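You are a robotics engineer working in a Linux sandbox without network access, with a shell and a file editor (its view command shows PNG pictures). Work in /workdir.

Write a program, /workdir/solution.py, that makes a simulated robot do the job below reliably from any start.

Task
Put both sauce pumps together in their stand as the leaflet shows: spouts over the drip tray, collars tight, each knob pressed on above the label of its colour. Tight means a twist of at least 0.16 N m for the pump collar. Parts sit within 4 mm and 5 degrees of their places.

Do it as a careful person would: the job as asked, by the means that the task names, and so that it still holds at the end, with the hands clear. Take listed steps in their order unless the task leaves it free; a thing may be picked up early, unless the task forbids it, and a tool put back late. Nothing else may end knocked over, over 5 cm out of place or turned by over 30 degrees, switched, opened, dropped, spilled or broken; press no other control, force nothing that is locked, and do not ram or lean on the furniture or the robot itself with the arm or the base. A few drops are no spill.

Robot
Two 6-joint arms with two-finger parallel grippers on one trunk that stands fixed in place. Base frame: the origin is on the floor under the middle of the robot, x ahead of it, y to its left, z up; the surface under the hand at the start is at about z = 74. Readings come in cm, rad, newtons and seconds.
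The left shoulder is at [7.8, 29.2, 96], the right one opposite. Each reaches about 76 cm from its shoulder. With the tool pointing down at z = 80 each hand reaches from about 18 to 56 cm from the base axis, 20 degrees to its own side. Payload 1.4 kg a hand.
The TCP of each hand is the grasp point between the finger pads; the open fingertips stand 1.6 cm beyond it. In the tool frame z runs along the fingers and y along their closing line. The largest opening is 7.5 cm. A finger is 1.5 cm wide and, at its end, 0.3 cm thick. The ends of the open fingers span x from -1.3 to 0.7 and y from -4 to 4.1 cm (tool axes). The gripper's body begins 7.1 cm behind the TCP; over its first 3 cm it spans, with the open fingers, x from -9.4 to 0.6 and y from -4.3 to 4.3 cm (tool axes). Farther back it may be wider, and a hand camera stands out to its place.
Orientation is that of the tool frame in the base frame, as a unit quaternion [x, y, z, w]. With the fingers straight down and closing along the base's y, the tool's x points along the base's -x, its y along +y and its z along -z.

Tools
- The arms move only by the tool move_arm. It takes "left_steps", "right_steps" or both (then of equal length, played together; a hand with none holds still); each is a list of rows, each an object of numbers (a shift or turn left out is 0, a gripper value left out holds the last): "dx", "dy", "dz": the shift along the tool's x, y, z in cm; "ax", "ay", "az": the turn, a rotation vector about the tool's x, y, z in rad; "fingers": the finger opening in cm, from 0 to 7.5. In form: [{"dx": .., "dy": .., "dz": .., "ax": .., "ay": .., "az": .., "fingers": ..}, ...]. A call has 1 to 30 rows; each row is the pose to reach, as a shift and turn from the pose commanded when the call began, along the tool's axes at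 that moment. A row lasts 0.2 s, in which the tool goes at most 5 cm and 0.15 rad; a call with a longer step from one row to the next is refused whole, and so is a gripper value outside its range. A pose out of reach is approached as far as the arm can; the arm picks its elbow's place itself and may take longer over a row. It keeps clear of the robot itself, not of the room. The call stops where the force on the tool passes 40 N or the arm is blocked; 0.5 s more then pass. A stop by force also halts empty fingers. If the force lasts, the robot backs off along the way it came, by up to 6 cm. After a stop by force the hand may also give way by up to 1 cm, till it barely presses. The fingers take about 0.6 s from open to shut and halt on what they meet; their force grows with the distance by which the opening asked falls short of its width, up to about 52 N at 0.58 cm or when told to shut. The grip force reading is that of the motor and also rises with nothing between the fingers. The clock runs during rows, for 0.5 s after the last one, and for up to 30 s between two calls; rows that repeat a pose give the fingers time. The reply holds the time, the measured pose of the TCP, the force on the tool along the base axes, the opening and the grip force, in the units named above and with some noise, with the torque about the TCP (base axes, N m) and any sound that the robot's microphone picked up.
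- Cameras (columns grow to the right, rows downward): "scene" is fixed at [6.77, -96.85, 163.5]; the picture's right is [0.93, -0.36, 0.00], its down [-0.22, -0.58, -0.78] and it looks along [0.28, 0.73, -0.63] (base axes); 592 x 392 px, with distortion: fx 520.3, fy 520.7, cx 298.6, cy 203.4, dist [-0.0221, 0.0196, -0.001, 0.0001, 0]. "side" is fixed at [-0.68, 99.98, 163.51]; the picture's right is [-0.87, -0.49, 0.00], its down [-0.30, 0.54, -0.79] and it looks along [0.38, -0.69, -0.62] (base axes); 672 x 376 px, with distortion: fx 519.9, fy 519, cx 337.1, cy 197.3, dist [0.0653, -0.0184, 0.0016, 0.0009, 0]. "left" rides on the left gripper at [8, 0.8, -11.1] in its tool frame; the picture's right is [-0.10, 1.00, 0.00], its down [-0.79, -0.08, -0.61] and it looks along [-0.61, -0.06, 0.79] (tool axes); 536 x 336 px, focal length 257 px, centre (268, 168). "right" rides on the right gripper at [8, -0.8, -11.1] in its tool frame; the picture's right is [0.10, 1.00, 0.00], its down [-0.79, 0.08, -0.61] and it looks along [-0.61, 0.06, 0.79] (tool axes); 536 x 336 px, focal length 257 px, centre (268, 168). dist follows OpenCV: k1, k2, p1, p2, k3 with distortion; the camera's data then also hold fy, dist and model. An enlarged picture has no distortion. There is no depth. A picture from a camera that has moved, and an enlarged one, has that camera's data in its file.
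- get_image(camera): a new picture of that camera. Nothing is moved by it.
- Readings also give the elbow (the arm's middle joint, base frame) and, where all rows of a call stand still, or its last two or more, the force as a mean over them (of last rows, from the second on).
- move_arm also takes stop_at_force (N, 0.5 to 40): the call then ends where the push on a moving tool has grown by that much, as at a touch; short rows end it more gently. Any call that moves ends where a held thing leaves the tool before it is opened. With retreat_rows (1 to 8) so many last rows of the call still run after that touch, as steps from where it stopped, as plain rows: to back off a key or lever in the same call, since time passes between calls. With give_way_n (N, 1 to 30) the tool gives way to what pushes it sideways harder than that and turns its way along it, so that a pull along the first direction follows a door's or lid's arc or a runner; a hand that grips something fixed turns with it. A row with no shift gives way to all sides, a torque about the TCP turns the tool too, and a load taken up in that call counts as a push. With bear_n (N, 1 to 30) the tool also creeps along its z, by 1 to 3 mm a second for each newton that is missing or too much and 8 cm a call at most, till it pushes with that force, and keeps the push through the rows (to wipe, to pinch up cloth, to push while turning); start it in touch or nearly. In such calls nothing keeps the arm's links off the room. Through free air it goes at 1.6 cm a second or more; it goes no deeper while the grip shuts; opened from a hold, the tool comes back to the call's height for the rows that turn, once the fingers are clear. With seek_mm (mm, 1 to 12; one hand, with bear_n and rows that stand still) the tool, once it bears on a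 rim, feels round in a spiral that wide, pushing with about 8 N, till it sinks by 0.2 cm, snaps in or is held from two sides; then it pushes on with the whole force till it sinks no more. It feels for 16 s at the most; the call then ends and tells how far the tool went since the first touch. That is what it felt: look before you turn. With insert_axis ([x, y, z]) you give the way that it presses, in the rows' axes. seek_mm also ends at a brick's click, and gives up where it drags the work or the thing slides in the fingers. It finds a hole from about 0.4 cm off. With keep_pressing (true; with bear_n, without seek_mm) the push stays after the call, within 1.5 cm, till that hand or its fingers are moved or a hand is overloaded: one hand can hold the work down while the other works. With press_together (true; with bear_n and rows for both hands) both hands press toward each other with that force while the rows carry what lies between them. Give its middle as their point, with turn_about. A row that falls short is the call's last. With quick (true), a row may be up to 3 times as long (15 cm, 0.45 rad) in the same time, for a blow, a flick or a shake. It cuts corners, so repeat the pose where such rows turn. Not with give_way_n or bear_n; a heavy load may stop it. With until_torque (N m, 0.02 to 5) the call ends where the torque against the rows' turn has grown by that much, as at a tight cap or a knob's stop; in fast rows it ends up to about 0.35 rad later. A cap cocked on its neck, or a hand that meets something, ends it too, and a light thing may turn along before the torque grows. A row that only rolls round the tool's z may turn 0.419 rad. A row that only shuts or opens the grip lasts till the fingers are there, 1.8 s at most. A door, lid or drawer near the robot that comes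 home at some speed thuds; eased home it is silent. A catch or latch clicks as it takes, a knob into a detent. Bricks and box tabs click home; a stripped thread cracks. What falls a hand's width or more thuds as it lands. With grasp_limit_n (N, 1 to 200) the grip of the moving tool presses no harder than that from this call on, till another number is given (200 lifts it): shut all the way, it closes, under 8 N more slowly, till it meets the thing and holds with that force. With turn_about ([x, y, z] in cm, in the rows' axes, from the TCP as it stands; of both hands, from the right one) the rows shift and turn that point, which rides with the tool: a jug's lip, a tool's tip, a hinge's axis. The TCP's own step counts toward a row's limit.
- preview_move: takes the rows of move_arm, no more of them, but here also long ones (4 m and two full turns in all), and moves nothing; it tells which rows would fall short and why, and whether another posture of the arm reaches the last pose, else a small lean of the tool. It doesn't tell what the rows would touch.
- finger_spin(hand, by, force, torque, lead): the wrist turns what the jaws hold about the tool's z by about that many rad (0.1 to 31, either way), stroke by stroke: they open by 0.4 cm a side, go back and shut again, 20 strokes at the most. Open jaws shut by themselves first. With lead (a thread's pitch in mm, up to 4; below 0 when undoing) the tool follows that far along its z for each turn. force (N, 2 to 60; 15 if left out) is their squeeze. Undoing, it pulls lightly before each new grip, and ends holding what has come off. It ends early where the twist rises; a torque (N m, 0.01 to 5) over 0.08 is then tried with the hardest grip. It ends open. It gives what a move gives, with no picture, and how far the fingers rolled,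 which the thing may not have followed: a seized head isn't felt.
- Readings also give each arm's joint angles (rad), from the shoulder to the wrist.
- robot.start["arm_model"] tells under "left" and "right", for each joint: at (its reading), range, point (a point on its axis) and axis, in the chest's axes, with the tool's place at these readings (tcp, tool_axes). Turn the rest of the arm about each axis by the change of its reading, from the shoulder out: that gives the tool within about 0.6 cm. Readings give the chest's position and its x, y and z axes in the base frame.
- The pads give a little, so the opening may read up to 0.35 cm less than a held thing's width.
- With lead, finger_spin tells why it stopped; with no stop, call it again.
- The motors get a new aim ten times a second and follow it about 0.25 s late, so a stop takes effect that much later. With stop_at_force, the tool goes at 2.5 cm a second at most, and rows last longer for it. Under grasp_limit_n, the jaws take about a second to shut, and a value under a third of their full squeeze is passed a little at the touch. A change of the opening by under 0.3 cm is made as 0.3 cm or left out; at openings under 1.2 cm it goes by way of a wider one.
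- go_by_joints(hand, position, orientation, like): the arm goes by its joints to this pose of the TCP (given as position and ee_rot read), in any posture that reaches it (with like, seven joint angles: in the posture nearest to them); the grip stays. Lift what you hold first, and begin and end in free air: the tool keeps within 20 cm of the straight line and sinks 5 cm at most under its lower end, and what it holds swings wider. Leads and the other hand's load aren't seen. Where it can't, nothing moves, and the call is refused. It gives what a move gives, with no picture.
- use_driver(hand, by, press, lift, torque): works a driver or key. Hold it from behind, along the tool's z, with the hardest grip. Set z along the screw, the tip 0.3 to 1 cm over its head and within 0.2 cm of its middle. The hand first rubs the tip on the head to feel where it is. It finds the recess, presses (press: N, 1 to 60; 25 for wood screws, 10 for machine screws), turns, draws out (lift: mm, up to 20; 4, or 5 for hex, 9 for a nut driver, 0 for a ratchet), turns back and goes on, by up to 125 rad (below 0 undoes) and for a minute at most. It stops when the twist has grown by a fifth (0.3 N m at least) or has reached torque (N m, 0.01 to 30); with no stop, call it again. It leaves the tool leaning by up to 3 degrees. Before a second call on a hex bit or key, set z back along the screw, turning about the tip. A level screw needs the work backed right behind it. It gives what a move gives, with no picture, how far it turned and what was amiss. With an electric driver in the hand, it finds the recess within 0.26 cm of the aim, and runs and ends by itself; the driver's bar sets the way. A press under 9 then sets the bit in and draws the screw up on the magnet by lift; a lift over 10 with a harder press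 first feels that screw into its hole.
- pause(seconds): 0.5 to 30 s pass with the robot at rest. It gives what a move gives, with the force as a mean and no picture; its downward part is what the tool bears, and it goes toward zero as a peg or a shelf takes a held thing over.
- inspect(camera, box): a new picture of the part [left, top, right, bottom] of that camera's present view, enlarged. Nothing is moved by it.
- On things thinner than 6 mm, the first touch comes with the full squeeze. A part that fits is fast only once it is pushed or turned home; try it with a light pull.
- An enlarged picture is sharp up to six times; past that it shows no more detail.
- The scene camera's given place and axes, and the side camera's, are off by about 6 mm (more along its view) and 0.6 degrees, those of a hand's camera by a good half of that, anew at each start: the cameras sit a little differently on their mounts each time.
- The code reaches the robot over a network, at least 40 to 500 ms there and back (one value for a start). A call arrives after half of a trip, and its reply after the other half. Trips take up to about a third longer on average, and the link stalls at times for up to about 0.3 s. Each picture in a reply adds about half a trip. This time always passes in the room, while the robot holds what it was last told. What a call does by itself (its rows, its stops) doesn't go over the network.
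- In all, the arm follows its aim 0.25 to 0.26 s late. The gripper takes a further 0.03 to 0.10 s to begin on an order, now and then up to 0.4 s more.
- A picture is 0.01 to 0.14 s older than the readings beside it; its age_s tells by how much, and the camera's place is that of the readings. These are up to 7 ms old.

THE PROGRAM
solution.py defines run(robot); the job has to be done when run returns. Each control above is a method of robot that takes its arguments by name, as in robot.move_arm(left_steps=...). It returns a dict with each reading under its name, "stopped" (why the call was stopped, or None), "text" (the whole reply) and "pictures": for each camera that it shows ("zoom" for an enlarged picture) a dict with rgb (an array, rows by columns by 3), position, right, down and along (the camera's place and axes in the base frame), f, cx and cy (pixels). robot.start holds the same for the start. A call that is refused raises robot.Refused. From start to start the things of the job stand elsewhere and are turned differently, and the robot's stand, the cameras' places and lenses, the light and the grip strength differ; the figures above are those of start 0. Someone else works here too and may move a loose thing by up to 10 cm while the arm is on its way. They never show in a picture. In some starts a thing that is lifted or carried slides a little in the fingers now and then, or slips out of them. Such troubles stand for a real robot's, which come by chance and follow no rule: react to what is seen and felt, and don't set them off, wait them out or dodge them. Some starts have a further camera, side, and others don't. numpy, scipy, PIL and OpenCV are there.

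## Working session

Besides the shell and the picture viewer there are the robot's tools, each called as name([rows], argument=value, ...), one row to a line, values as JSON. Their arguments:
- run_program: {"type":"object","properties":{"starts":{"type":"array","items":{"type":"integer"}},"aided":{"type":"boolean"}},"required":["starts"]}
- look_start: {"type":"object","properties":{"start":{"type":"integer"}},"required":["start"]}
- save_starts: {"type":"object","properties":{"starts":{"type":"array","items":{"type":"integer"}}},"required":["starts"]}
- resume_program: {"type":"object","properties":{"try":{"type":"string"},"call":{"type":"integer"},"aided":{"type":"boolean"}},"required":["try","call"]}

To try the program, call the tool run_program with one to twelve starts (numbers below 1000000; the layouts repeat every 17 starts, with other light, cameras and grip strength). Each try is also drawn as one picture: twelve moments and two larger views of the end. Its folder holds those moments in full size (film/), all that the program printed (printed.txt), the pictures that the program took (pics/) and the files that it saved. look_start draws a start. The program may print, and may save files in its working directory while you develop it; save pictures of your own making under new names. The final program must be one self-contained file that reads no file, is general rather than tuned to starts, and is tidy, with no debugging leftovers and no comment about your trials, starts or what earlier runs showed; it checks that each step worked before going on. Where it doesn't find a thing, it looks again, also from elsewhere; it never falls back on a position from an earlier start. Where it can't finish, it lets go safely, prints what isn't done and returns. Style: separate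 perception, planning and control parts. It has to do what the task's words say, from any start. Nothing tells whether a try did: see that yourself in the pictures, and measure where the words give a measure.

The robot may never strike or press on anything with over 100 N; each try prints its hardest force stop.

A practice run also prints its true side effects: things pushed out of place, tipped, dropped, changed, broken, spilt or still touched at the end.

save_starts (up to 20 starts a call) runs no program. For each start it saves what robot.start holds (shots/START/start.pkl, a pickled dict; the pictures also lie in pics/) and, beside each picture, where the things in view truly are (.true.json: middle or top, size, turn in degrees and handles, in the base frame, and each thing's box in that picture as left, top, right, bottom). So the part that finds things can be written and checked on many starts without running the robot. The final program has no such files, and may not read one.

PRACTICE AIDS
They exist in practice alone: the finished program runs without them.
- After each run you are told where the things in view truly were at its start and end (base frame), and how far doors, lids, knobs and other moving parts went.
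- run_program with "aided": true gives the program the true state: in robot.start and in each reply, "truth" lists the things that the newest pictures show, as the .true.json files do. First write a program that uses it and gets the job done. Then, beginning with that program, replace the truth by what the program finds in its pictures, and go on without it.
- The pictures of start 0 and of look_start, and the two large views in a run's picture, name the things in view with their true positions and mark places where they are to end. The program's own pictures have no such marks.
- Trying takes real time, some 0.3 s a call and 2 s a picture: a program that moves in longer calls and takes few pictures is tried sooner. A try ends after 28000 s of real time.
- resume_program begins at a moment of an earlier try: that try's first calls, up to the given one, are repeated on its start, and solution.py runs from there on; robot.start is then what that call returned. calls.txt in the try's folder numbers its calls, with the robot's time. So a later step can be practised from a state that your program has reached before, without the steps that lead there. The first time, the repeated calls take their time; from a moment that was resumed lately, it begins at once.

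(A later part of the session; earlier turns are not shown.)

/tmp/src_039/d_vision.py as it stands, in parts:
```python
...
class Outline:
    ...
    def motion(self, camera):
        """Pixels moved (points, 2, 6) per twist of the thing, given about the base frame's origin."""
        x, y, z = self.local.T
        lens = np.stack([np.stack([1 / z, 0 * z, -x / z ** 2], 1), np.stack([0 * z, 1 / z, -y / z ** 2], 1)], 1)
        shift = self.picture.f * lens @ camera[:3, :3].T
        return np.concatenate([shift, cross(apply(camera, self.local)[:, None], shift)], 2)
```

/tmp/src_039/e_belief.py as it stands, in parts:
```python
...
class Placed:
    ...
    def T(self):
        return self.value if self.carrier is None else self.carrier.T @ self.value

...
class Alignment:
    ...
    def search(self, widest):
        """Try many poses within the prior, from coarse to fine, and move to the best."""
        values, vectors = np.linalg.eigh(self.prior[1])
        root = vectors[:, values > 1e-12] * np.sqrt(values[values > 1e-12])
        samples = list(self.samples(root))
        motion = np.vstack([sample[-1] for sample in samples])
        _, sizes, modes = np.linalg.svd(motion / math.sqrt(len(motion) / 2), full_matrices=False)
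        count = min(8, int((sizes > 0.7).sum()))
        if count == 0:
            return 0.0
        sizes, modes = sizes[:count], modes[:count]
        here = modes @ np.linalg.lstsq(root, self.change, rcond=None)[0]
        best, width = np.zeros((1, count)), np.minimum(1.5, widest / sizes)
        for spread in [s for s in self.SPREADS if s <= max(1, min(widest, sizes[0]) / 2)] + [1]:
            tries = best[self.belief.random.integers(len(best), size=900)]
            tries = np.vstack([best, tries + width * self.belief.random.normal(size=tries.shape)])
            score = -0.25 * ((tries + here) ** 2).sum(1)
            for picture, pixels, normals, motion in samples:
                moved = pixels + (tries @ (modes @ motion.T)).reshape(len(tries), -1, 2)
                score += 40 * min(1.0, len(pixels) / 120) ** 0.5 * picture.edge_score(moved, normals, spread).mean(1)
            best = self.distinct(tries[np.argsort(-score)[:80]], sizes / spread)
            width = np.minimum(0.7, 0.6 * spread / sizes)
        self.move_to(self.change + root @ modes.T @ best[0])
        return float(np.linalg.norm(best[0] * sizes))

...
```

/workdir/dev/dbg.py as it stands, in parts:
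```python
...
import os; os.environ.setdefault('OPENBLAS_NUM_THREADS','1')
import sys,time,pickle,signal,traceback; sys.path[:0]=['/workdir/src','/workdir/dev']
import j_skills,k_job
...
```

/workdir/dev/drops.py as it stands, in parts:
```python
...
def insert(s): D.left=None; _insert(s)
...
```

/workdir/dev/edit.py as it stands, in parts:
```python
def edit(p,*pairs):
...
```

```bash
cd /workdir && cat src/j_skills.py | sed -n 1,400p
```

```text
from i_control import *  # build:drop
TR = []  # build:drop

# ---------------------------------------------------------------- skills: looking round


class Lost(Trouble):
    """A thing is not where it was thought to be."""

    def __init__(self, thing):
        super().__init__(f"the {thing.kind} is not where it was")
        self.thing = thing


class Moved(Trouble):
    """A thing was found a little way off, so that the plan for it no longer holds."""


def around(frame, radius, low, high):
    return apply(frame, [(x, y, z) for x in (-radius, radius) for y in (-radius, radius) for z in (low, high)])


class Worker:
    """Both arms and all cameras."""

    VIEWS = ((30, 34, 101, 0, 10), (44, 20, 100, -25, 14), (54, 36, 98, 5, 25))
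    MORE_VIEWS = ((36, 12, 100, -55, 10), (52, 22, 97, -50, 35), (32, 40, 98, -45, 30), (44, 40, 99, 20, 14), (24, 24, 98, -10, 8))

    def __init__(self, world):
        self.world, self.finder = world, Finder(world)
        self.arms = {hand: Arm(world, hand) for hand in world.hands.values()}
        self.fixed_cameras = [camera for camera in world.cameras.values() if camera.carrier is None]
        self.snapped = set()

    def log(self, *what):  # build:drop
        pass  # build:drop

    def park(self, hand, busy=()):
        """Draw the hand back, with its camera on the stand; or aside, if the other hand needs room for the poses busy."""
        base = hand.kinematics.base * [1, 1, 0]
        position = base + [19.8, 3 * hand.side, 96]
        toward = next((stand.position for stand in self.world.of_kind("stand")), (55, 0, 0)) - position
        goal = pose(position, tool_rotation(math.atan2(toward[1], toward[0]), 0.87))
        other, q = self.other(hand), hand.rough_joints(goal)
        postures = [other.rough_joints(shifted(T, rise * UP)) for T in busy for rise in (0, 6, 12)]
        if any(posture is not None and arms_apart(hand, q, other, posture) < 15 for posture in postures):
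            goal = flat_pose(*base, 0.9 * hand.side) @ pose(-base) @ goal
        if gap(goal, hand.T)[0] > 4:
            self.arms[hand].travel(goal, fingers=OPEN)

    def other(self, hand):
        return next(other for other in self.arms if other is not hand)

    def park_all(self):
        for hand in sorted(self.arms, key=lambda hand: hand.T[1, 3] * hand.side):
            self.park(hand)

    def make_room(self, hand, *goals):
        self.park(self.other(hand), [hand.T, *goals])

    def survey_from_afar(self):
        for camera in self.fixed_cameras:
            for middle in (-26, 26):
                self.finder.survey(camera, np.array(lattice((26, 55, 84), middle + np.array([-28, 0, 28]), TABLE + 3)))

    def visit(self, hand, views, until):
        for x, y, z, heading, pitch in views:
            if until():
                break
            try:
                self.arms[hand].travel(pose((x, y * hand.side, z), tool_rotation(math.radians(heading * hand.side), math.radians(pitch))))
            except Trouble:
                continue
            self.finder.survey(self.world.cameras[hand.name])
        self.park(hand)

    def explore(self):
        """The first look round: it finds the things and the obstacles, and how the arms and cameras truly stand."""
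        for hand in self.arms:
            self.world.find_fingers(hand)
        self.park_all()
        self.survey_from_afar()
        for hand in self.arms:
            self.visit(hand, self.VIEWS, until=lambda: False)
            self.finder.survey(self.world.cameras[hand.name])
        self.world.ground.explain(self.world.things)
        self.search(lambda: not self.finder.missing() and self.finder.labels_read())

    def search(self, found):
        """Look from ever more places until found() holds."""
        if found():
            return
        self.park_all()
        for (stray, poses), camera in itertools.product(dict(self.finder.strays).items(), self.world.cameras.values()):
            if stray in self.finder.strays:
                self.finder.survey(camera, around(flat_pose(*poses[-1][:2, 3], TABLE), 14, 0, 8))
        if not found():
            self.survey_from_afar()
        for views in (self.VIEWS, self.MORE_VIEWS):
            for hand in self.arms:
                self.visit(hand, views, until=found)
        self.world.ground.explain(self.world.things)

    def look_again(self, things):
        """Check the obstacles and these loose things anew, from all sides."""
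        self.search(lambda: False)
        for thing in things:
            self.find_again(thing)

    def review(self, views, things):
        """Fit parts that a touch may have moved within their play."""
        def loosen(scale):
            for thing in things:
                thing.jolt(thing.T, scale * np.array(PLAY.get(thing.kind, np.zeros(6))))
        return self.world.refit(views, things, loosen)

    def locate(self, views, thing, frame, sigmas):
        """Find a thing that may have moved by about sigmas, along and about the axes of frame."""
        support = self.world.refit(views, [thing], lambda scale: thing.jolt(frame, scale * np.array(sigmas)))
        if support.get(thing, 1) < 0.42:
            raise Lost(thing)

    def find_again(self, thing):
        """See that a loose thing is still about where it was."""
        views = self.world.views(thing.points())
        self.world.fit(views, [other for other in self.world.things if other is not thing])
        self.locate(views, thing, flat_pose(*thing.position), [0.1, 0.1, 0, 0, 0, 0.015 * thing.shows_yaw()])

    def take_stock(self, things):
        """Glance over these loose things; one is gone if the bare table shows where it stood."""
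        views = self.world.views(np.vstack([thing.points() for thing in things]), self.fixed_cameras) if things else {}
        support = self.world.fit(views, things + self.world.of_kind("stand"))
        for thing in things:
            if support.get(thing, 1) < 0.5 and any(Sight(self.world, *view).shows_table_at(thing.points()) for view in views.items()):
                raise Lost(thing)

    def hover(self, hand, thing, tool, rise, opening):
        """Bring the hand over the pose tool (in the thing's frame), and see that all is still as planned."""
        planned, arm = thing.T, self.arms[hand]
        arm.travel(shifted(thing.T @ tool, rise * UP), fingers=opening)
        self.find_again(thing)
        self.take_stock([other for other in self.world.of_kind("rack", *SUPPORTS) if other.carrier is None and other is not thing])
        if gap(planned, thing.T)[0] > 1.2:
            raise Moved(f"the {thing.kind} has moved")
        arm.settle(shifted(thing.T @ tool, rise * UP), within=0.15, rounds=3)

    def draw_nearer(self, thing, pull):
        """Slide a thing out from where it can't be grasped; it has to be searched for afterwards."""
        hand, arm = pull.hand, self.arms[pull.hand]
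        self.make_room(hand, thing.T @ pull.tool)
        self.hover(hand, thing, pull.tool, 3, 0.0)
        start = thing.T @ pull.tool
        arm.settle(shifted(start, 0.5 * UP), within=0.12, rounds=3)
        arm.bear(start, 1, apply(start, PAD))
        self.log("pressed", TR, (inverse(start) @ hand.T)[:3, 3])  # build:drop
        arm.sweep([shifted(start, s * pull.shift) for s in np.linspace(0, 1, 24)], -1.0 * UP)
        self.log("pulled", hand.T[:3, 3] - start[:3, 3], pull.shift)  # build:drop
        arm.glide(shifted(hand.T, 4 * UP), 0.8)
        self.finder.lose(thing, shifted(thing.T, pull.shift))


PLAY = {"jar": [0.06, 0.06, 0.004, 0.001, 0.001, 0.008], "lid": [0.04, 0.04, 0.015, 0.002, 0.002, 0.01],
        "barrel": [0.01, 0.01, 0.015, 0.002, 0.002, 0], "plunger": [0.01, 0.01, 0.02, 0.004, 0.004, 0],
        "collar": [0.02, 0.02, 0.05, 0.005, 0.005, 0], "knob": [0.03, 0.03, 0.03, 0.005, 0.005, 0]}


# ---------------------------------------------------------------- skills: carrying and fitting


def heading_of(tool):
    return math.atan2(-tool[0, 1], tool[1, 1])


class Carry:
    """One hand takes a thing, brings it to a socket, fits it there and lets go."""

    SLIP = [0.2, 0.01, 0.2, 0.005, 0.04, 0.005]

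    def __init__(self, worker, thing, transfer):
        self.worker, self.world, self.thing = worker, worker.world, thing
        self.hand, self.arm, self.grasp = transfer.hand, worker.arms[transfer.hand], transfer.pick
        self.origin = Socket(thing.kind, None, thing.position, rest=pose(rotation=thing.T[:3, :3]))
        self.aim(transfer.socket, transfer.place.tool)

    def aim(self, socket, tool):
        self.socket, self.placing = socket, socket.seat() @ tool

    def run(self):
        self.worker.make_room(self.hand, self.thing.T @ self.grasp.tool, self.placing)
        self.take()
        self.bring()
        self.insert()
        if self.thing.kind == "knob" and self.socket.support is not None:
            self.press()
        self.let_go()
        self.check()

    def rise(self, tool):
        """How far the hand has to go up from this pose for its fingers to be clear of the thing."""
        return max(0.0, self.thing.points()[:, 2].max() - apply(tool, (0, 0, 1.6))[2]) + 2.2

    def take(self):
        thing, hand, arm, hold = self.thing, self.hand, self.arm, self.grasp.hold
        tool = lambda: thing.T @ self.grasp.tool
        self.worker.hover(hand, thing, self.grasp.tool, self.rise(tool()), hold.opening)
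        arm.glide(tool())
        self.world.fit(self.world.views(thing.points(), [self.world.cameras[hand.name]]), [thing])
        arm.settle(tool(), within=0.1, rounds=4)
        arm.set_fingers(0)
        self.worker.log("closed", hand.opening, TR)  # build:drop
        if not self.holds():
            raise Trouble(f"the fingers missed the {thing.kind}")
        self.attach()
        arm.glide(shifted(hand.T, 4 * UP), 1.0, tremor=0)

    def holds(self):
        return -0.4 < self.hand.opening - self.grasp.hold.width < 0.25 and self.hand.opening > 0.1

    def attach(self):
        """The pads have centred and squared the thing."""
        thing, hand, hold = self.thing, self.hand, self.grasp.hold
        thing.hand_to(hand, np.zeros(6))
        pads, into = hand.T @ pose(PAD), thing.value
        thing.jolt(pads, [0.06, 0.3, 0.06, 0.05, 0.012, 0.05])
        rows = thing.motion_in(hand, pads)
        matrix, residual = [rows[1]], [-apply(into, self.grasp.contact[:3, 3])[1]]
        for line in [UP] + [cross(self.grasp.tool[:3, 1], UP)] * bool(hold.headings):
            matrix.append(cross(into[:3, :3] @ line, [0, 1, 0]) @ rows[3:])
            residual.append(-into[1, :3] @ line)
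        self.world.belief.measure(np.array(matrix), np.array(residual), [0.04, 0.012, 0.015][:len(matrix)])

    def look(self):
        """See from all sides where the socket is, and where the thing sits in the fingers now."""
        if not self.holds():
            raise Lost(self.thing)
        views = self.world.views(self.scene())
        self.worker.review(views, self.socket.supports())
        self.worker.locate(views, self.thing, self.hand.T @ pose(PAD), self.SLIP)
        self.worker.log("in hand", (self.thing.value @ self.grasp.tool)[:3, 3], np.degrees(rotvec(self.thing.value @ self.grasp.tool)))  # build:drop

    def tool(self, height, offset=np.eye(4)):
        """The hand's pose that has the thing this high over its seat."""
        goal, out = shifted(self.socket.seat() @ offset, height * UP), inverse(self.thing.value)
        if self.thing.shape.period == 0:
            goal = goal @ flat_pose(0, 0, 0, heading_of(inverse(goal) @ self.placing) - heading_of(out))
        return goal @ out

    def off_seat(self):
        return inverse(self.socket.seat()) @ self.thing.T

    def height(self):
        return self.thing.position[2] - self.socket.seat()[2, 3]

    def scene(self):
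        """The points worth a close look: the thing and the socket's mouth."""
        socket, shape = self.socket, self.thing.shape
        mouth = socket.tip + socket.depth
        return np.vstack([self.thing.points(), around(socket.seat(), 0.6 * shape.radius if shape.period else 3, mouth - 3, mouth)])

    def line_up(self, height, offset=np.eye(4)):
        """Look from all sides, then steer the thing's tip to this height over the seat."""
        self.look()
        self.arm.settle(self.tool(height, offset), apply(self.thing.value, self.socket.tip * UP), 0.07)
        self.worker.log("lined up", TR, self.off_seat()[:3, 3], 10 * self.thing.doubt(self.socket.support, self.thing.T)[:3])  # build:drop

    def bring(self):
        socket, arm = self.socket, self.arm
        mouth = socket.tip + socket.depth
        arm.travel(shifted(self.tool(mouth + 2.5), socket.standoff), self.thing)
        self.worker.make_room(self.hand, self.tool(0))
        self.look()
        near = shifted(self.tool(mouth + 0.8), 0.3 * socket.standoff)
        arm.glide(near)
        arm.learn(near)
        if socket.support is not None:
            self.line_up(mouth + 0.5)
        if socket.tip:
            arm.settle(self.tool(socket.depth + 0.5), apply(self.thing.value, socket.tip * UP), 0.07)

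    def sink(self, offset):
        """Let the thing down step by step; returns whether it got to its seat."""
        arm, depth = self.arm, self.socket.depth
        while self.height() > 0.15:
            before = self.height()
            step = 0.8 if before > depth - 0.4 else min(2.0, before + 0.2)
            arm.glide(self.tool(before - step, offset), 0.4)
            self.worker.log("down", self.off_seat()[:3, 3], step)  # build:drop
            if before - self.height() < 0.6 * step and self.height() > 0.15:
                before = self.height()
                arm.bear(self.tool(before - 0.15, offset), 3, self.thing.position)
                self.worker.log("bear", self.off_seat()[:3, 3])  # build:drop
                if before - self.height() < 0.25:
                    return self.height() < self.socket.slack
        arm.bear(self.tool(self.height() - 0.1, offset), 3, self.thing.position)
        return True

    def insert(self):
        offset = np.eye(4)
        for miss in range(7):
            if self.sink(offset) or self.socket.support is None:
                return
            height = self.height() + 0.6
            self.arm.glide(self.tool(height))
            size, angle = 0.06 * min(miss, 3), 2.4 * miss
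            offset = flat_pose(size * math.cos(angle), size * math.sin(angle), 0, 0.07 * size * (-1) ** miss)
            self.line_up(height, offset)
        raise Trouble(f"the {self.thing.kind} does not go in")

    def press(self):
        """Push straight down, ever harder, until the thing snaps home."""
        for newtons in (17, 22, 28):
            if self.arm.push(self.thing.position, newtons):
                return self.worker.snapped.add(self.socket.support)
            self.line_up(self.height())
        raise Trouble(f"the {self.thing.kind} does not snap on")

    def let_go(self):
        self.arm.glide(self.hand.T)
        self.thing.hand_to(self.socket.support, np.zeros(6))
        self.arm.set_fingers(self.grasp.hold.opening)
        self.arm.glide(shifted(self.hand.T, self.rise(self.hand.T) * UP), 0.8)

    def check(self):
        """See where the thing has come to rest."""
        thing, socket = self.thing, self.socket
        sway, upright = np.array([0.12, 0.12, 0.25, 0.03, 0.03, 0.015 * bool(thing.shape.period)]), not tilt_of(socket.rest)
        if upright and socket.support is None:
            thing.jolt(thing.T, 3 * sway)
            self.rest([0.02, 0.003, 0.003])
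            sway[2:5] = 0
        views = self.world.views(self.scene())
        self.worker.review(views, socket.supports())
        self.worker.locate(views, thing, thing.T, sway)
        self.worker.log("released", self.off_seat()[:3, 3], np.degrees(rotvec(self.off_seat())))  # build:drop
        if upright and socket.holds(thing):
            self.rest([0.3 * socket.slack, 0.015, 0.015])

    def rest(self, sigmas):
        """The thing stands level in its seat."""
        off, frame = self.off_seat(), pose(self.thing.position, self.socket.seat()[:3, :3])
        rows = self.thing.motion_in(self.socket.support, frame)[2:5]
        self.world.belief.measure(rows, np.array([-off[2, 3], off[1, 2], -off[0, 2]]), sigmas)

    def put_aside(self):
        """Set the held thing down, by feel, on a free place or else where it came from."""
        relief, thing, options = Relief(self.world), self.thing, [(9.0, self.origin, self.grasp.tool)]
        for spot in table_spots(thing, relief):
            for heading in [self.grasp.heading] if thing.shape.period else np.radians(range(-60, 61, 20)):
                tool = flat_pose(0, 0, 0, heading - self.grasp.heading) @ self.grasp.tool
                options.append((grasp_cost(self.hand, relief, spot.T @ tool, self.grasp.hold, 6), spot.socket, tool))
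        for cost, socket, tool in sorted(options, key=lambda option: option[0]):
            self.aim(socket, tool)
            if math.isfinite(cost) and plan_path(self.world, self.hand, self.tool(3), thing):
                self.arm.travel(self.tool(3), thing)
                self.arm.settle(self.tool(1), within=0.15, rounds=2)
                self.insert()
                return self.let_go()
        raise Trouble(f"there is no place to set the {thing.kind} down")


# ---------------------------------------------------------------- skills: screwing


class Screwing:
    """Turns a collar down with a grip so light that the fingers slip once it is tight, then tests the twist."""

    LEAD, HOME = 0.31, 1.7
    LIGHT_GRIP, FIRM_GRIP, TEST_TWIST, LEAST_TWIST = 10.0, 25.0, 0.42, 0.3

    def __init__(self, worker, collar, lid, axis):
        self.worker, self.world, self.collar, self.lid, self.axis = worker, worker.world, collar, lid, axis
        self.hold = HOLDS["collar"][0]
        sweep = best_sweep(self.world, collar, apply(lid.T, (NECK_X, 0, self.HOME)))
        if sweep is None:
            raise Trouble("no hand can turn the collar")
        self.hand, self.pitch, self.first, self.last = sweep
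        self.arm, self.middle = worker.arms[self.hand], (self.first + self.last) / 2
        self.stack = [collar, lid, lid.carrier, lid.carrier.carrier]
        self.worker.log("sweep", self.hand.name, np.degrees(sweep[1:]))  # build:drop

    def tool(self, heading, position=None):
        return flat_pose(*(self.collar.position if position is None else position)) @ Grasp(self.hold, heading, self.pitch).tool

    def on_axis(self, turned=0.0):
        """Where the collar belongs in the stand, at the height it has after turning by so much."""
        return np.append(self.axis()[:2], self.collar.position[2] + self.LEAD * turned / (2 * math.pi))

    def height(self):
        return apply(inverse(self.lid.T), self.collar.position)[2]

    def look(self, everyone=True):
        cameras = None if everyone else [self.world.cameras[self.hand.name]]
        self.worker.review(self.world.views(around(self.collar.T, 6, -2, 4), cameras), self.stack)

    def approach(self):
        self.worker.make_room(self.hand, self.tool(self.first), self.tool(self.last))
        self.arm.travel(shifted(self.tool(self.middle), 5 * UP), fingers=self.hold.opening)
        self.look()
        self.arm.settle(shifted(self.tool(self.middle), 5 * UP), within=0.2, rounds=2)
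        self.arm.glide(self.tool(self.middle))
```

```bash
cd /workdir && cat src/i_control.py; cat dev/edit.py
```

```text
from h_planning import *  # build:drop

# ---------------------------------------------------------------- control


class Trouble(Exception):
    """A step did not work as planned."""


class Arm:
    """Drives one soft arm so that its hand gets to true poses.

    The command is the wanted joint readings, plus a learnt bias against sag, plus the offset that makes the
    joints' springs give a wanted force. A small tremor keeps the joints from sticking.
    """

    STIFFNESS = np.array([80.0, 80.0, 80.0, 10.0, 10.0, 10.0])
    TREMOR = np.array([9, 21, -19, 21, 12, 12]) / 1000
    SLACK = np.array([1.2, 4.5, 1.5, 1.5, 1.2, 1.2]) / 1000
    MOST_BIAS = np.array([8, 20, 20, 40, 25, 12]) / 1000

    def __init__(self, world, hand):
        self.world, self.hand, self.kinematics = world, hand, hand.kinematics
        self.command, self.bias, self.lead = hand.q.copy(), np.zeros(6), np.zeros(6)
        self.reply = world.robot.start

    def send(self, commands, fingers=None, **options):
        """Play these joint commands, a row each, with one opening or one for each. Returns whether all rows ran."""
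        openings = np.broadcast_to(fingers, len(commands))
        for first in range(0, len(commands), 30):
            rows, start = [], inverse(self.kinematics.forward(self.command))
            for q, opening in zip(commands[first:first + 30], openings[first:]):
                step = start @ self.kinematics.forward(q)
                rows.append(dict(zip(("dx", "dy", "dz", "ax", "ay", "az"), map(float, [*step[:3, 3], *rotvec(step)]))))
                if opening is not None:
                    rows[-1]["fingers"] = float(opening)
            self.call(self.world.robot.move_arm, **{self.hand.name + "_steps": rows}, **options)
            if self.reply["stopped"] or any("out of reach" in key for key in self.reply):
                self.stay()
                return False
            self.command = q
        return True

    def call(self, control, **arguments):
        try:
            self.reply = control(**arguments)
        except self.world.robot.Refused as refusal:
            raise Trouble(f"a move was refused ({refusal})") from refusal
        self.world.read(self.reply)

    def stay(self):
        """After a move that ended early, make the command agree with where the arm is."""
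        self.command, T = self.hand.q.copy(), self.hand.nominal
        if not self.reply["stopped"]:
            self.call(self.world.robot.go_by_joints, hand=self.hand.name, position=T[:3, 3].tolist(),
                      orientation=Rotation.from_matrix(T[:3, :3]).as_quat().tolist(),
                      like=list(self.reply[self.hand.name + "_joint angles"]))

    def go(self, commands, fingers=None):
        if not self.send(commands, fingers):
            raise Trouble("the arm was stopped on its way")

    def paced(self, path, speed):
        """Commands along a joint path at up to speed (cm a row), easing in and out."""
        path = np.vstack([self.command, path])
        poses = [self.kinematics.forward(q) for q in path]
        lengths = np.array([max(d, 30 * a, 1e-6) for d, a in map(gap, poses, poses[1:])])
        along = np.concatenate([[0], np.cumsum(lengths)])
        s = np.linspace(0, 1, 2 + int(1.25 * along[-1] / speed))[1:]
        s = s - 0.25 * np.sin(2 * math.pi * s) / (2 * math.pi)
        return np.column_stack([np.interp(s * along[-1], along, column) for column in path.T])

    def offset_for(self, q, wrench, at):
        """The command offset with which the hand exerts wrench (N, N m) at the point at."""
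        points, axes, _ = self.kinematics.joints_in_space(q)
        return (cross(axes, at - points) @ wrench[:3] / 100 + axes @ wrench[3:]) / self.STIFFNESS

    def shiver(self, commands, strength=1.0):
        """The commands with the tremor laid over them; it dies away at the last one."""
        sizes = np.concatenate([[0.5], np.full(len(commands) - 1, 0.9), np.linspace(1, 0.3, 7), [0]])
        commands = np.vstack([commands] + [commands[-1]] * 8)
        return commands + (sizes * (-1.0) ** np.arange(len(sizes))[::-1])[:, None] * strength * self.TREMOR

    def error(self, goal, point):
        """How far a point (tool frame) is from where goal would have it, and the turn that is missing."""
        T = self.hand.T
        return apply(goal, point) - apply(T, point), rotvec(goal[:3, :3] @ T[:3, :3].T)

    def joints_for(self, goal):
        q = self.hand.joints_for(goal)
        if self.kinematics.margin(q) < 0:
            raise Trouble("a pose is out of reach")
        return q

    def travel(self, goal, held=None, fingers=None):
        legs = plan_path(self.world, self.hand, goal, held, fingers)
        if legs is None:
            raise Trouble("there is no free way for the hand")
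        path = np.array([self.hand.q, *itertools.chain(*legs)]) + self.bias
        self.lean_towards(path[-1] - path[max(-4, -len(path))])
        commands = self.paced(path[1:], 2.5 if held else 3.5)
        opens = fingers is not None and fingers > self.hand.opening
        top = np.linalg.norm(commands - path[len(legs[0]) + opens * len(legs[1])], axis=1).argmin()
        self.go(commands, [None] * top + [fingers] * (len(commands) - top))

    def lean_towards(self, change):
        self.lead = np.where(np.abs(change) > 0.0016, self.SLACK * np.sign(change), self.lead)

    def glide(self, goal, speed=0.5, tremor=1.0, wrench=None, at=None):
        """Go straight to the goal, slowly; with a wrench, exert it there on the point at."""
        path = straight_path(self.hand, self.hand.T, goal)
        if path is None:
            raise Trouble("a pose is out of reach")
        self.lean_towards(path[-1] - self.hand.q)
        offset = 0 if wrench is None else self.offset_for(path[-1], np.array(wrench, float), at)
        commands = self.paced(np.array(path) + self.bias + self.lead + offset, speed)
        self.go(self.shiver(commands, tremor) if np.any(tremor) else commands)

    def bear(self, goal, newtons, at):
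        self.glide(goal, 0.3, wrench=(0, 0, -newtons, 0, 0, 0), at=at)

    def follow(self, poses):
        """Go briskly through these poses."""
        self.go(self.paced(np.array([self.joints_for(T) for T in poses]) + self.bias, 3.0))

    def sweep(self, poses, force):
        """Go through these poses, a row each, while the pads exert this force."""
        path = np.array([self.joints_for(T) for T in poses])
        lead = self.SLACK * np.tanh(np.gradient(path, axis=0) / 0.003)
        offsets = [self.offset_for(q, np.append(force, (0, 0, 0)), apply(T, PAD)) for q, T in zip(path, poses)]
        self.lead = lead[-1]
        self.go(self.shiver(path + self.bias + lead + offsets)[[*range(len(path) - 1), -1]])

    def push(self, at, newtons):
        """Press down on the point at and ease off again; returns whether something was heard to snap."""
        rest = self.hand.q + self.bias
        offset = self.offset_for(self.hand.q, np.array([0, 0, -newtons, 0, 0, 0]), at)
        share = np.concatenate([np.linspace(0.15, 1, 12), np.ones(4), np.linspace(1, 0, 9)])
        self.send(rest + share[:, None] * offset + 0.5 * (share > 0)[:, None] * np.outer((-1.0) ** np.arange(len(share)), self.TREMOR))
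        return any(sound in str(self.reply.get("heard")) for sound in ("snap", "click"))

    def wrench(self, at):
        """The force and torque that the joints' springs exert on the point at."""
        springs = np.array([self.offset_for(self.hand.q, axis, at) for axis in np.eye(6)]).T
        usual, friction = np.diag(np.square([4, 4, 5, 0.15, 0.15, 1.0])), np.diag(np.square([2, 4, 3, 3, 2, 2]) / 1e6)
        stretch = self.command - self.bias - self.lead - self.hand.q
        return usual @ springs.T @ np.linalg.solve(springs @ usual @ springs.T + friction, stretch)

    def withdraw(self):
        """Stop pushing, open the fingers a little and lift them off whatever they are at."""
        hand = self.hand
        if hand.T[2, 3] < TABLE + 19:
            self.send(self.paced([hand.q + self.bias], 1.0))
            self.set_fingers(min(OPEN, hand.opening + 1.5))
            path = straight_path(hand, hand.T, shifted(hand.T, 5 * UP))
            if path is not None:
                self.send(self.paced(np.array(path) + self.bias, 1.0))

    def learn(self, goal, gain=0.5):
        step = gain * np.clip(self.joints_for(goal) - self.hand.q, -0.015, 0.015)
        self.bias = np.clip(self.bias + step, -self.MOST_BIAS, self.MOST_BIAS)

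    def settle(self, goal, point=(0, 0, 0), within=0.08, rounds=6):
        """Move on in free air until the point (tool frame) is near its place. Returns what is left."""
        for k in range(rounds + 1):
            shift, turn = self.error(goal, point)
            miss = max(np.linalg.norm(shift * [1, 1, 0.4]), 5 * np.linalg.norm(turn))
            self.trace(k, shift, turn, miss)  # build:drop
            if k > 1 and miss > 0.9:
                raise Trouble("something holds the hand back")
            if miss < within or k == rounds:
                return miss
            off = np.abs(self.joints_for(goal) - self.hand.q) / self.TREMOR
            self.glide(goal, tremor=np.clip(off / 0.12, 0.3, 1) if k else 1.0)
            self.learn(goal)

    def trace(self, *what):  # build:drop
        pass  # build:drop

    def set_fingers(self, opening, limit=200.0):
        self.send([self.command] * 3, opening, grasp_limit_n=limit)
def edit(p,*pairs):
    p='/workdir/'+p; s=open(p).read()
    for a,b in pairs:
        if isinstance(a,tuple):
            i=s.index(a[0]); j=s.index(a[1],i) if a[1] else len(s); s=s[:i]+b+s[j:]
        else:
            assert s.count(a)==1,(s.count(a),a); s=s.replace(a,b)
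    open(p,'w').write(s)
```

```bash
cd /workdir && cat > /tmp/e1.py <<'EOF'
import sys; sys.path.insert(0,'/workdir/dev')
from edit import edit
edit('src/e_belief.py',
("""        _, sizes, modes = np.linalg.svd(motion / math.sqrt(len(motion) / 2), full_matrices=False)
        count = min(8, int((sizes > 0.7).sum()))
        if count == 0:
            return 0.0
        sizes, modes = sizes[:count], modes[:count]
""","""        squares, modes = np.linalg.eigh(2 * motion.T @ motion / len(motion))
        count = min(8, int((squares > 0.5).sum()))
        if count == 0:
            return 0.0
        sizes, modes = np.sqrt(squares[::-1][:count]), modes.T[::-1][:count]
"""))
EOF
python3 /tmp/e1.py; cat src/f_world.py | sed -n 60,253p; cat dev/drops.py
```

```text
    def solved(self):
        if self.known is None or not np.array_equal(self.known[0], self.value):
            q, base = self.true_joints(self.q, self.terms), self.base()
            points, axes, T = self.kinematics.joints_in_space(q)
            points, axes = apply(base, points), axes @ base[:3, :3].T
            self.known = self.value.copy(), base @ T @ self.rounding, np.vstack([cross(points, axes).T, axes.T]), points
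        return self.known[1:]

    @property
    def T(self):
        return self.solved()[0]

    @property
    def shape(self):
        return hand_shape(round(self.opening, 1), self.side, 0.12)

    def nudge(self, change):
        self.value = self.value + change

    def twist(self):
        joints = self.solved()[1]
        return self.belief.spread_over(self, np.hstack([twist_about(self.kinematics.base)] + [joints * t for t in self.terms]))

    def links(self, q=None):
        """The arm, roughly, in the base frame: as it is, or as it would be at the readings q."""
        T, _, p = self.solved() if q is None else self.kinematics.joints_in_space(q)[::-1]
        wrist, lens = apply(T, self.kinematics.wrist_in_tool), apply(T, LENS + [0.6, 0.8 * self.side, -1.6])
        return Body(Shape([rod(p[0], p[1] + UP, 5, ""), rod(p[1], p[2], 4.5, ""), rod(p[2] + 3 * UP, p[3], 5, ""),
                           rod(p[3], wrist, 4.2, ""), rod(wrist, 2.2 * p[4] - 1.2 * wrist, 3.6, ""),
                           rod(lens, lens + UP, 1.2, "")]), np.eye(4))


class Body:
    def __init__(self, shape, T):
        self.shape, self.T = shape, T


class Thing(Placed):
    def __init__(self, belief, kind, T, sigmas):
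        super().__init__(belief, T, sigmas)
        self.kind, self.shape, self.colour = kind, SHAPES[kind], None

    def points(self):
        return apply(self.T, self.shape.surface(2.0))

    def shows_yaw(self):
        return self.shape.period > 0 or abs(self.T[2, 2]) < 0.99


class Camera(Placed):
    def __init__(self, belief, name, data, hand=None):
        picture = Picture(data)
        self.name, self.f, self.centre, self.size = name, picture.f, picture.centre, picture.size
        if hand is None:
            super().__init__(belief, picture.stated, [0.7] * 3 + [0.009] * 3)
        else:
            self.mount = inverse(hand.nominal @ hand.rounding) @ picture.stated
            super().__init__(belief, self.mount, [0.2] * 3 + [0.005] * 3, hand)
            self.jolt(self.T, [0.15, 0.15, 0.5, 0, 0, 0])

    def frame(self, points=None, most=6.0):
        """The box of the picture that holds these points, or None if they are out of view."""
        if points is None:
            return [0.0, 0.0, *map(float, self.size)]
        local = apply(inverse(self.T), points)
        local = local[local[:, 2] > 2]
        pixels = self.centre + 0.5 + self.f * local[:, :2] / local[:, 2:]
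        if np.all((pixels > 0) & (pixels < self.size), axis=1).sum() < 0.25 * len(points):
            return None
        low, high = np.maximum(pixels.min(0), 0), np.minimum(pixels.max(0), self.size)
        half = self.size / 2 * np.clip((1.1 * (high - low) / self.size).max(), 1 / most, 1)
        middle = np.clip((low + high) / 2, half, self.size - half)
        return [float(v) for v in np.clip(np.concatenate([middle - half, middle + half]), 0, np.tile(self.size, 2))]


class World:
    """All that is known of the scene, kept up to date by fitting it to pictures."""

    def __init__(self, robot):
        self.robot, self.belief = robot, Belief()
        self.hands = {name: Hand(self.belief, name, robot.start) for name in HANDS}
        self.cameras = {name: Camera(self.belief, name, data, self.hands.get(name))
                        for name, data in robot.start["pictures"].items()}
        self.things, self.ground = [], None

    def read(self, reply):
        for hand in self.hands.values():
            hand.read(reply)

    def add(self, kind, T, sigmas):
        self.things.append(Thing(self.belief, kind, T, sigmas))
        return self.things[-1]

    def remove(self, thing, saved=None):
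        """Forget a thing; with saved, go back to the belief from before it was added."""
        self.things.remove(thing)
        self.belief.drop(thing)
        if saved is not None:
            self.belief.restore(saved)

    def floor_at(self, point):
        """How high above the table a loose thing stands at this point."""
        inside = [section_distance(STAND_PLAN, apply(inverse(stand.T), point)[:2]) < 0 for stand in self.of_kind("stand")]
        return STAND_FLOOR if any(inside) else 0.0

    def of_kind(self, *kinds):
        return [thing for thing in self.things if thing.kind in kinds]

    def is_taken(self, shape, T, besides=None):
        """Whether a thing at T would be inside one that is known."""
        points = apply(T, shape.surface(1.5))
        near = [t for t in self.things if t is not besides and np.linalg.norm(t.position - T[:3, 3]) < 2 * (t.shape.radius + shape.radius)]
        return any(t.shape is shape and np.linalg.norm(t.position - T[:3, 3]) < 2
                   or np.mean(t.shape.distance(apply(inverse(t.T), points)) < -0.05) > 0.12 for t in near)

    def blockers(self):
        return self.things + list(self.hands.values()) + [hand.links() for hand in self.hands.values()]

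    def share_in_sight(self, thing, views):
        """How much of the thing's outline the best of these views has clear of other things."""
        blockers = [(body.shape, body.T) for body in self.blockers() if body is not thing]
        outlines = [Outline(picture, camera.T, thing.shape, thing.T, blockers) for camera, picture in views.items()]
        return max((len(outline) / max(outline.unblocked, 1) for outline in outlines), default=0)

    def picture(self, camera, box):
        picture = Picture(self.robot.inspect(camera=camera.name, box=box)["pictures"]["zoom"])
        hand = camera.carrier
        if hand is not None:
            hand.rounding, hand.known = inverse(hand.nominal) @ picture.stated @ inverse(camera.mount), None
        return picture

    def views(self, points, cameras=None):
        """Close pictures of these points, from each camera that has them in view."""
        boxes = {camera: camera.frame(points) for camera in cameras or self.cameras.values()}
        return {camera: self.picture(camera, box) for camera, box in boxes.items() if box is not None}

    def align(self, views, things, widest=200.0):
        alignment = Alignment(self.belief, views, things, self.blockers()).run(widest)
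        good = alignment.score > 0.3 and alignment.surprise < 6 + len(views)
        self.note(alignment, good)  # build:drop
        if good:
            alignment.accept()
        else:
            alignment.reject()
            alignment.score, alignment.support = 0.0, dict.fromkeys(alignment.support, 0.0)
        return alignment

    def fit(self, views, things, widest=200.0):
        """Fit the belief to the views; returns, for each thing in sight, how well its edges were met."""
        return self.align(views, things, widest).support

    def refit(self, views, things, loosen, enough=0.68):
        """Fit things that may have moved; loosen(scale) widens the belief by so many times what is usual.

        A wider guess doubts the arms too, and counts only where it explains the views clearly better.
        """
        before, outcomes = self.belief.save(), []
        for k, scale in enumerate((1, 3, 8)):
            self.belief.restore(before)
            loosen(scale)
            for hand in self.hands.values():
                self.belief.loosen(hand, (scale - 1) * np.concatenate([0.02 * Hand.SIGMAS[:24], 0.5 * Hand.PLAY]))
            alignment = self.align(views, things)
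            outcomes.append((alignment.score - 0.05 * k, self.belief.save(), alignment.support))
            if min(alignment.support.values(), default=1) > enough:
                break
        _, after, support = max(outcomes, key=lambda outcome: outcome[0])
        self.belief.restore(after)
        return support

    def note(self, alignment, good):  # build:drop
        pass  # build:drop

    def find_fingers(self, hand):
        """Fit the hand's camera to its own open fingers."""
        views = self.views(apply(hand.T, [(0, y, z) for y in (-6, 6) for z in (-3.5, 3.5)]), [self.cameras[hand.name]])
        alignment = Alignment(self.belief, views, [Rider(finger_edges(hand.opening), hand)], []).run()
        self.note(alignment, alignment.score > 0.6)  # build:drop
        if alignment.score > 0.6:
            alignment.accept()
        else:
            alignment.reject()


class Rider:
    """A shape that is fixed to a hand."""

    def __init__(self, shape, hand):
        self.shape, self.hand, self.twist = shape, hand, hand.twist

    @property
    def T(self):
        return self.hand.T
"""practice only: let things fall on purpose, to try the recovery"""
from dbg import *
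class D: left=None; rates={}; rng=None; job=None; count=0; dumps=0; cheat=True; done=set()
def truth_of(kind,near=None):
    return [x for x in R[0].truth or () if x['name'].endswith(kind) and any(k in x['name'] for k in('pump','sauce','drip'))]
_attach=Carry.attach
def attach(s):
    _attach(s); D.left=None
    if D.rng.random()<D.rates.get(s.thing.kind,0):
        D.left=D.rng.uniform(4,12+np.linalg.norm((s.placing-s.hand.T)[:3,3])+(10 if s.thing.kind in('barrel','plunger') else 3))
        D.rates[s.thing.kind]*=.75
Carry.attach=attach
_go=Arm.go
def go(s,commands,fingers=None):
    c=D.job and D.job.carry
    if D.left is None or c is None or c.thing.carrier is not s.hand or sys._getframe(1).f_code.co_name not in('travel',): 
        return _go(s,commands,fingers)
    p=np.array([s.kinematics.forward(q)[:3,3] for q in commands]); along=4+np.concatenate([[0],np.cumsum(np.linalg.norm(np.diff(p,axis=0),axis=1))])
    k=min(int(np.searchsorted(along,D.left)),len(commands)-1); D.left=None
    commands=list(commands[:k+2])+[commands[min(k+1,len(commands)-1)]]*2
    s.send(commands,[None]*k+[min(7.5,s.hand.opening+1.0)]*(len(commands)-k))
    D.count+=1; P('DROP',c.thing.kind,c.thing.position.round(1)); s.call(s.world.robot.pause,seconds=2); R[0].truth=[]; s.world.robot.get_image(camera='scene')
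    raise Trouble('dropped')
Arm.go=go
_insert=Carry.insert
def insert(s): D.left=None; _insert(s)
Carry.insert=insert
_lose=Finder.lose
def lose(s,t,*a):
    _lose(s,t,*a)
    if D.count>len(D.fell): D.fell.append(t)
Finder.lose=lose; D.fell=[]
def stray_truth(w,stray):
    c=truth_of(stray.kind); known=[apply(t.T,CENTRE[t.kind]) for t in w.of_kind(stray.kind)]
    c=[x for x in c if all(np.linalg.norm(p-x['centre'])>2 for p in known)]
    return c[-1] if c else None
_poses=Finder.stray_poses
def stray_poses(s,sight,stray):
    found=_poses(s,sight,stray); w=s.world; x=stray_truth(w,stray)
    if x is not None: D.seen[stray]=x
    x=D.seen.get(stray)
    if D.dumps<70:
        D.dumps+=1; r,g=w.robot,w.ground; w.robot=w.ground=None; p=sight.picture
        for t in w.things: t.shape=None
        pickle.dump((w,sight.camera.name,(cv2.imencode('.png',p.rgb)[1],p.f,p.centre,p.stated),stray.kind,s.strays[stray][-1],x,D.count),open(f'stray_{R[0].n:04d}.pkl','wb'))
        w.robot,w.ground=r,g
        for t in w.things: t.shape=SHAPES[t.kind]
    return [(a,T) for a,T in found if not D.cheat or stray not in D.fell or x is not None and np.linalg.norm(apply(T,CENTRE[stray.kind])-x['centre'])<3.5]
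Finder.stray_poses=stray_poses; D.seen={}
_trace=Finder.trace
def trace(s,sight,stray):
    _trace(s,sight,stray)
    if stray not in s.strays:
        t=s.world.things[-1]; x=D.seen.get(stray)
        P('NOW',t.kind,apply(t.T,CENTRE[t.kind]).round(1),'tilt %.0f'%np.degrees(tilt_of(t.T)),x and (x['centre'],x.get('tilt')))
Finder.trace=trace
def chaos(robot,rates,seed,no_side=False,screw=False,limit=1500):
    watchdog(limit); D.rates=dict(rates); D.rng=np.random.default_rng(seed)
    if no_side: robot.start['pictures'].pop('side',None)
    job=D.job=Job(Counted(robot))
    if not screw: Job.tighten=Job.check=lambda s,side:True
    _recover=Job.recover
    def recover(s,t):
        _recover(s,t)
        if 'dropped' in str(t): s.checkpoint('dropped')
    Job.recover=recover
    try:
        job.do(); print('DONE',R[0].n,round(time.time()-T0),'drops',D.count)
    except Trouble as e:
        for t in job.finder.strays: x=D.seen.get(t); P('LOST',t.kind,x and (x['centre'],x.get('tilt')))
        P(traceback.format_exc()); job.checkpoint('failed'); job.give_up(e); print('drops',D.count)
    except SystemExit as e: print('EXIT',e,R[0].n)
```

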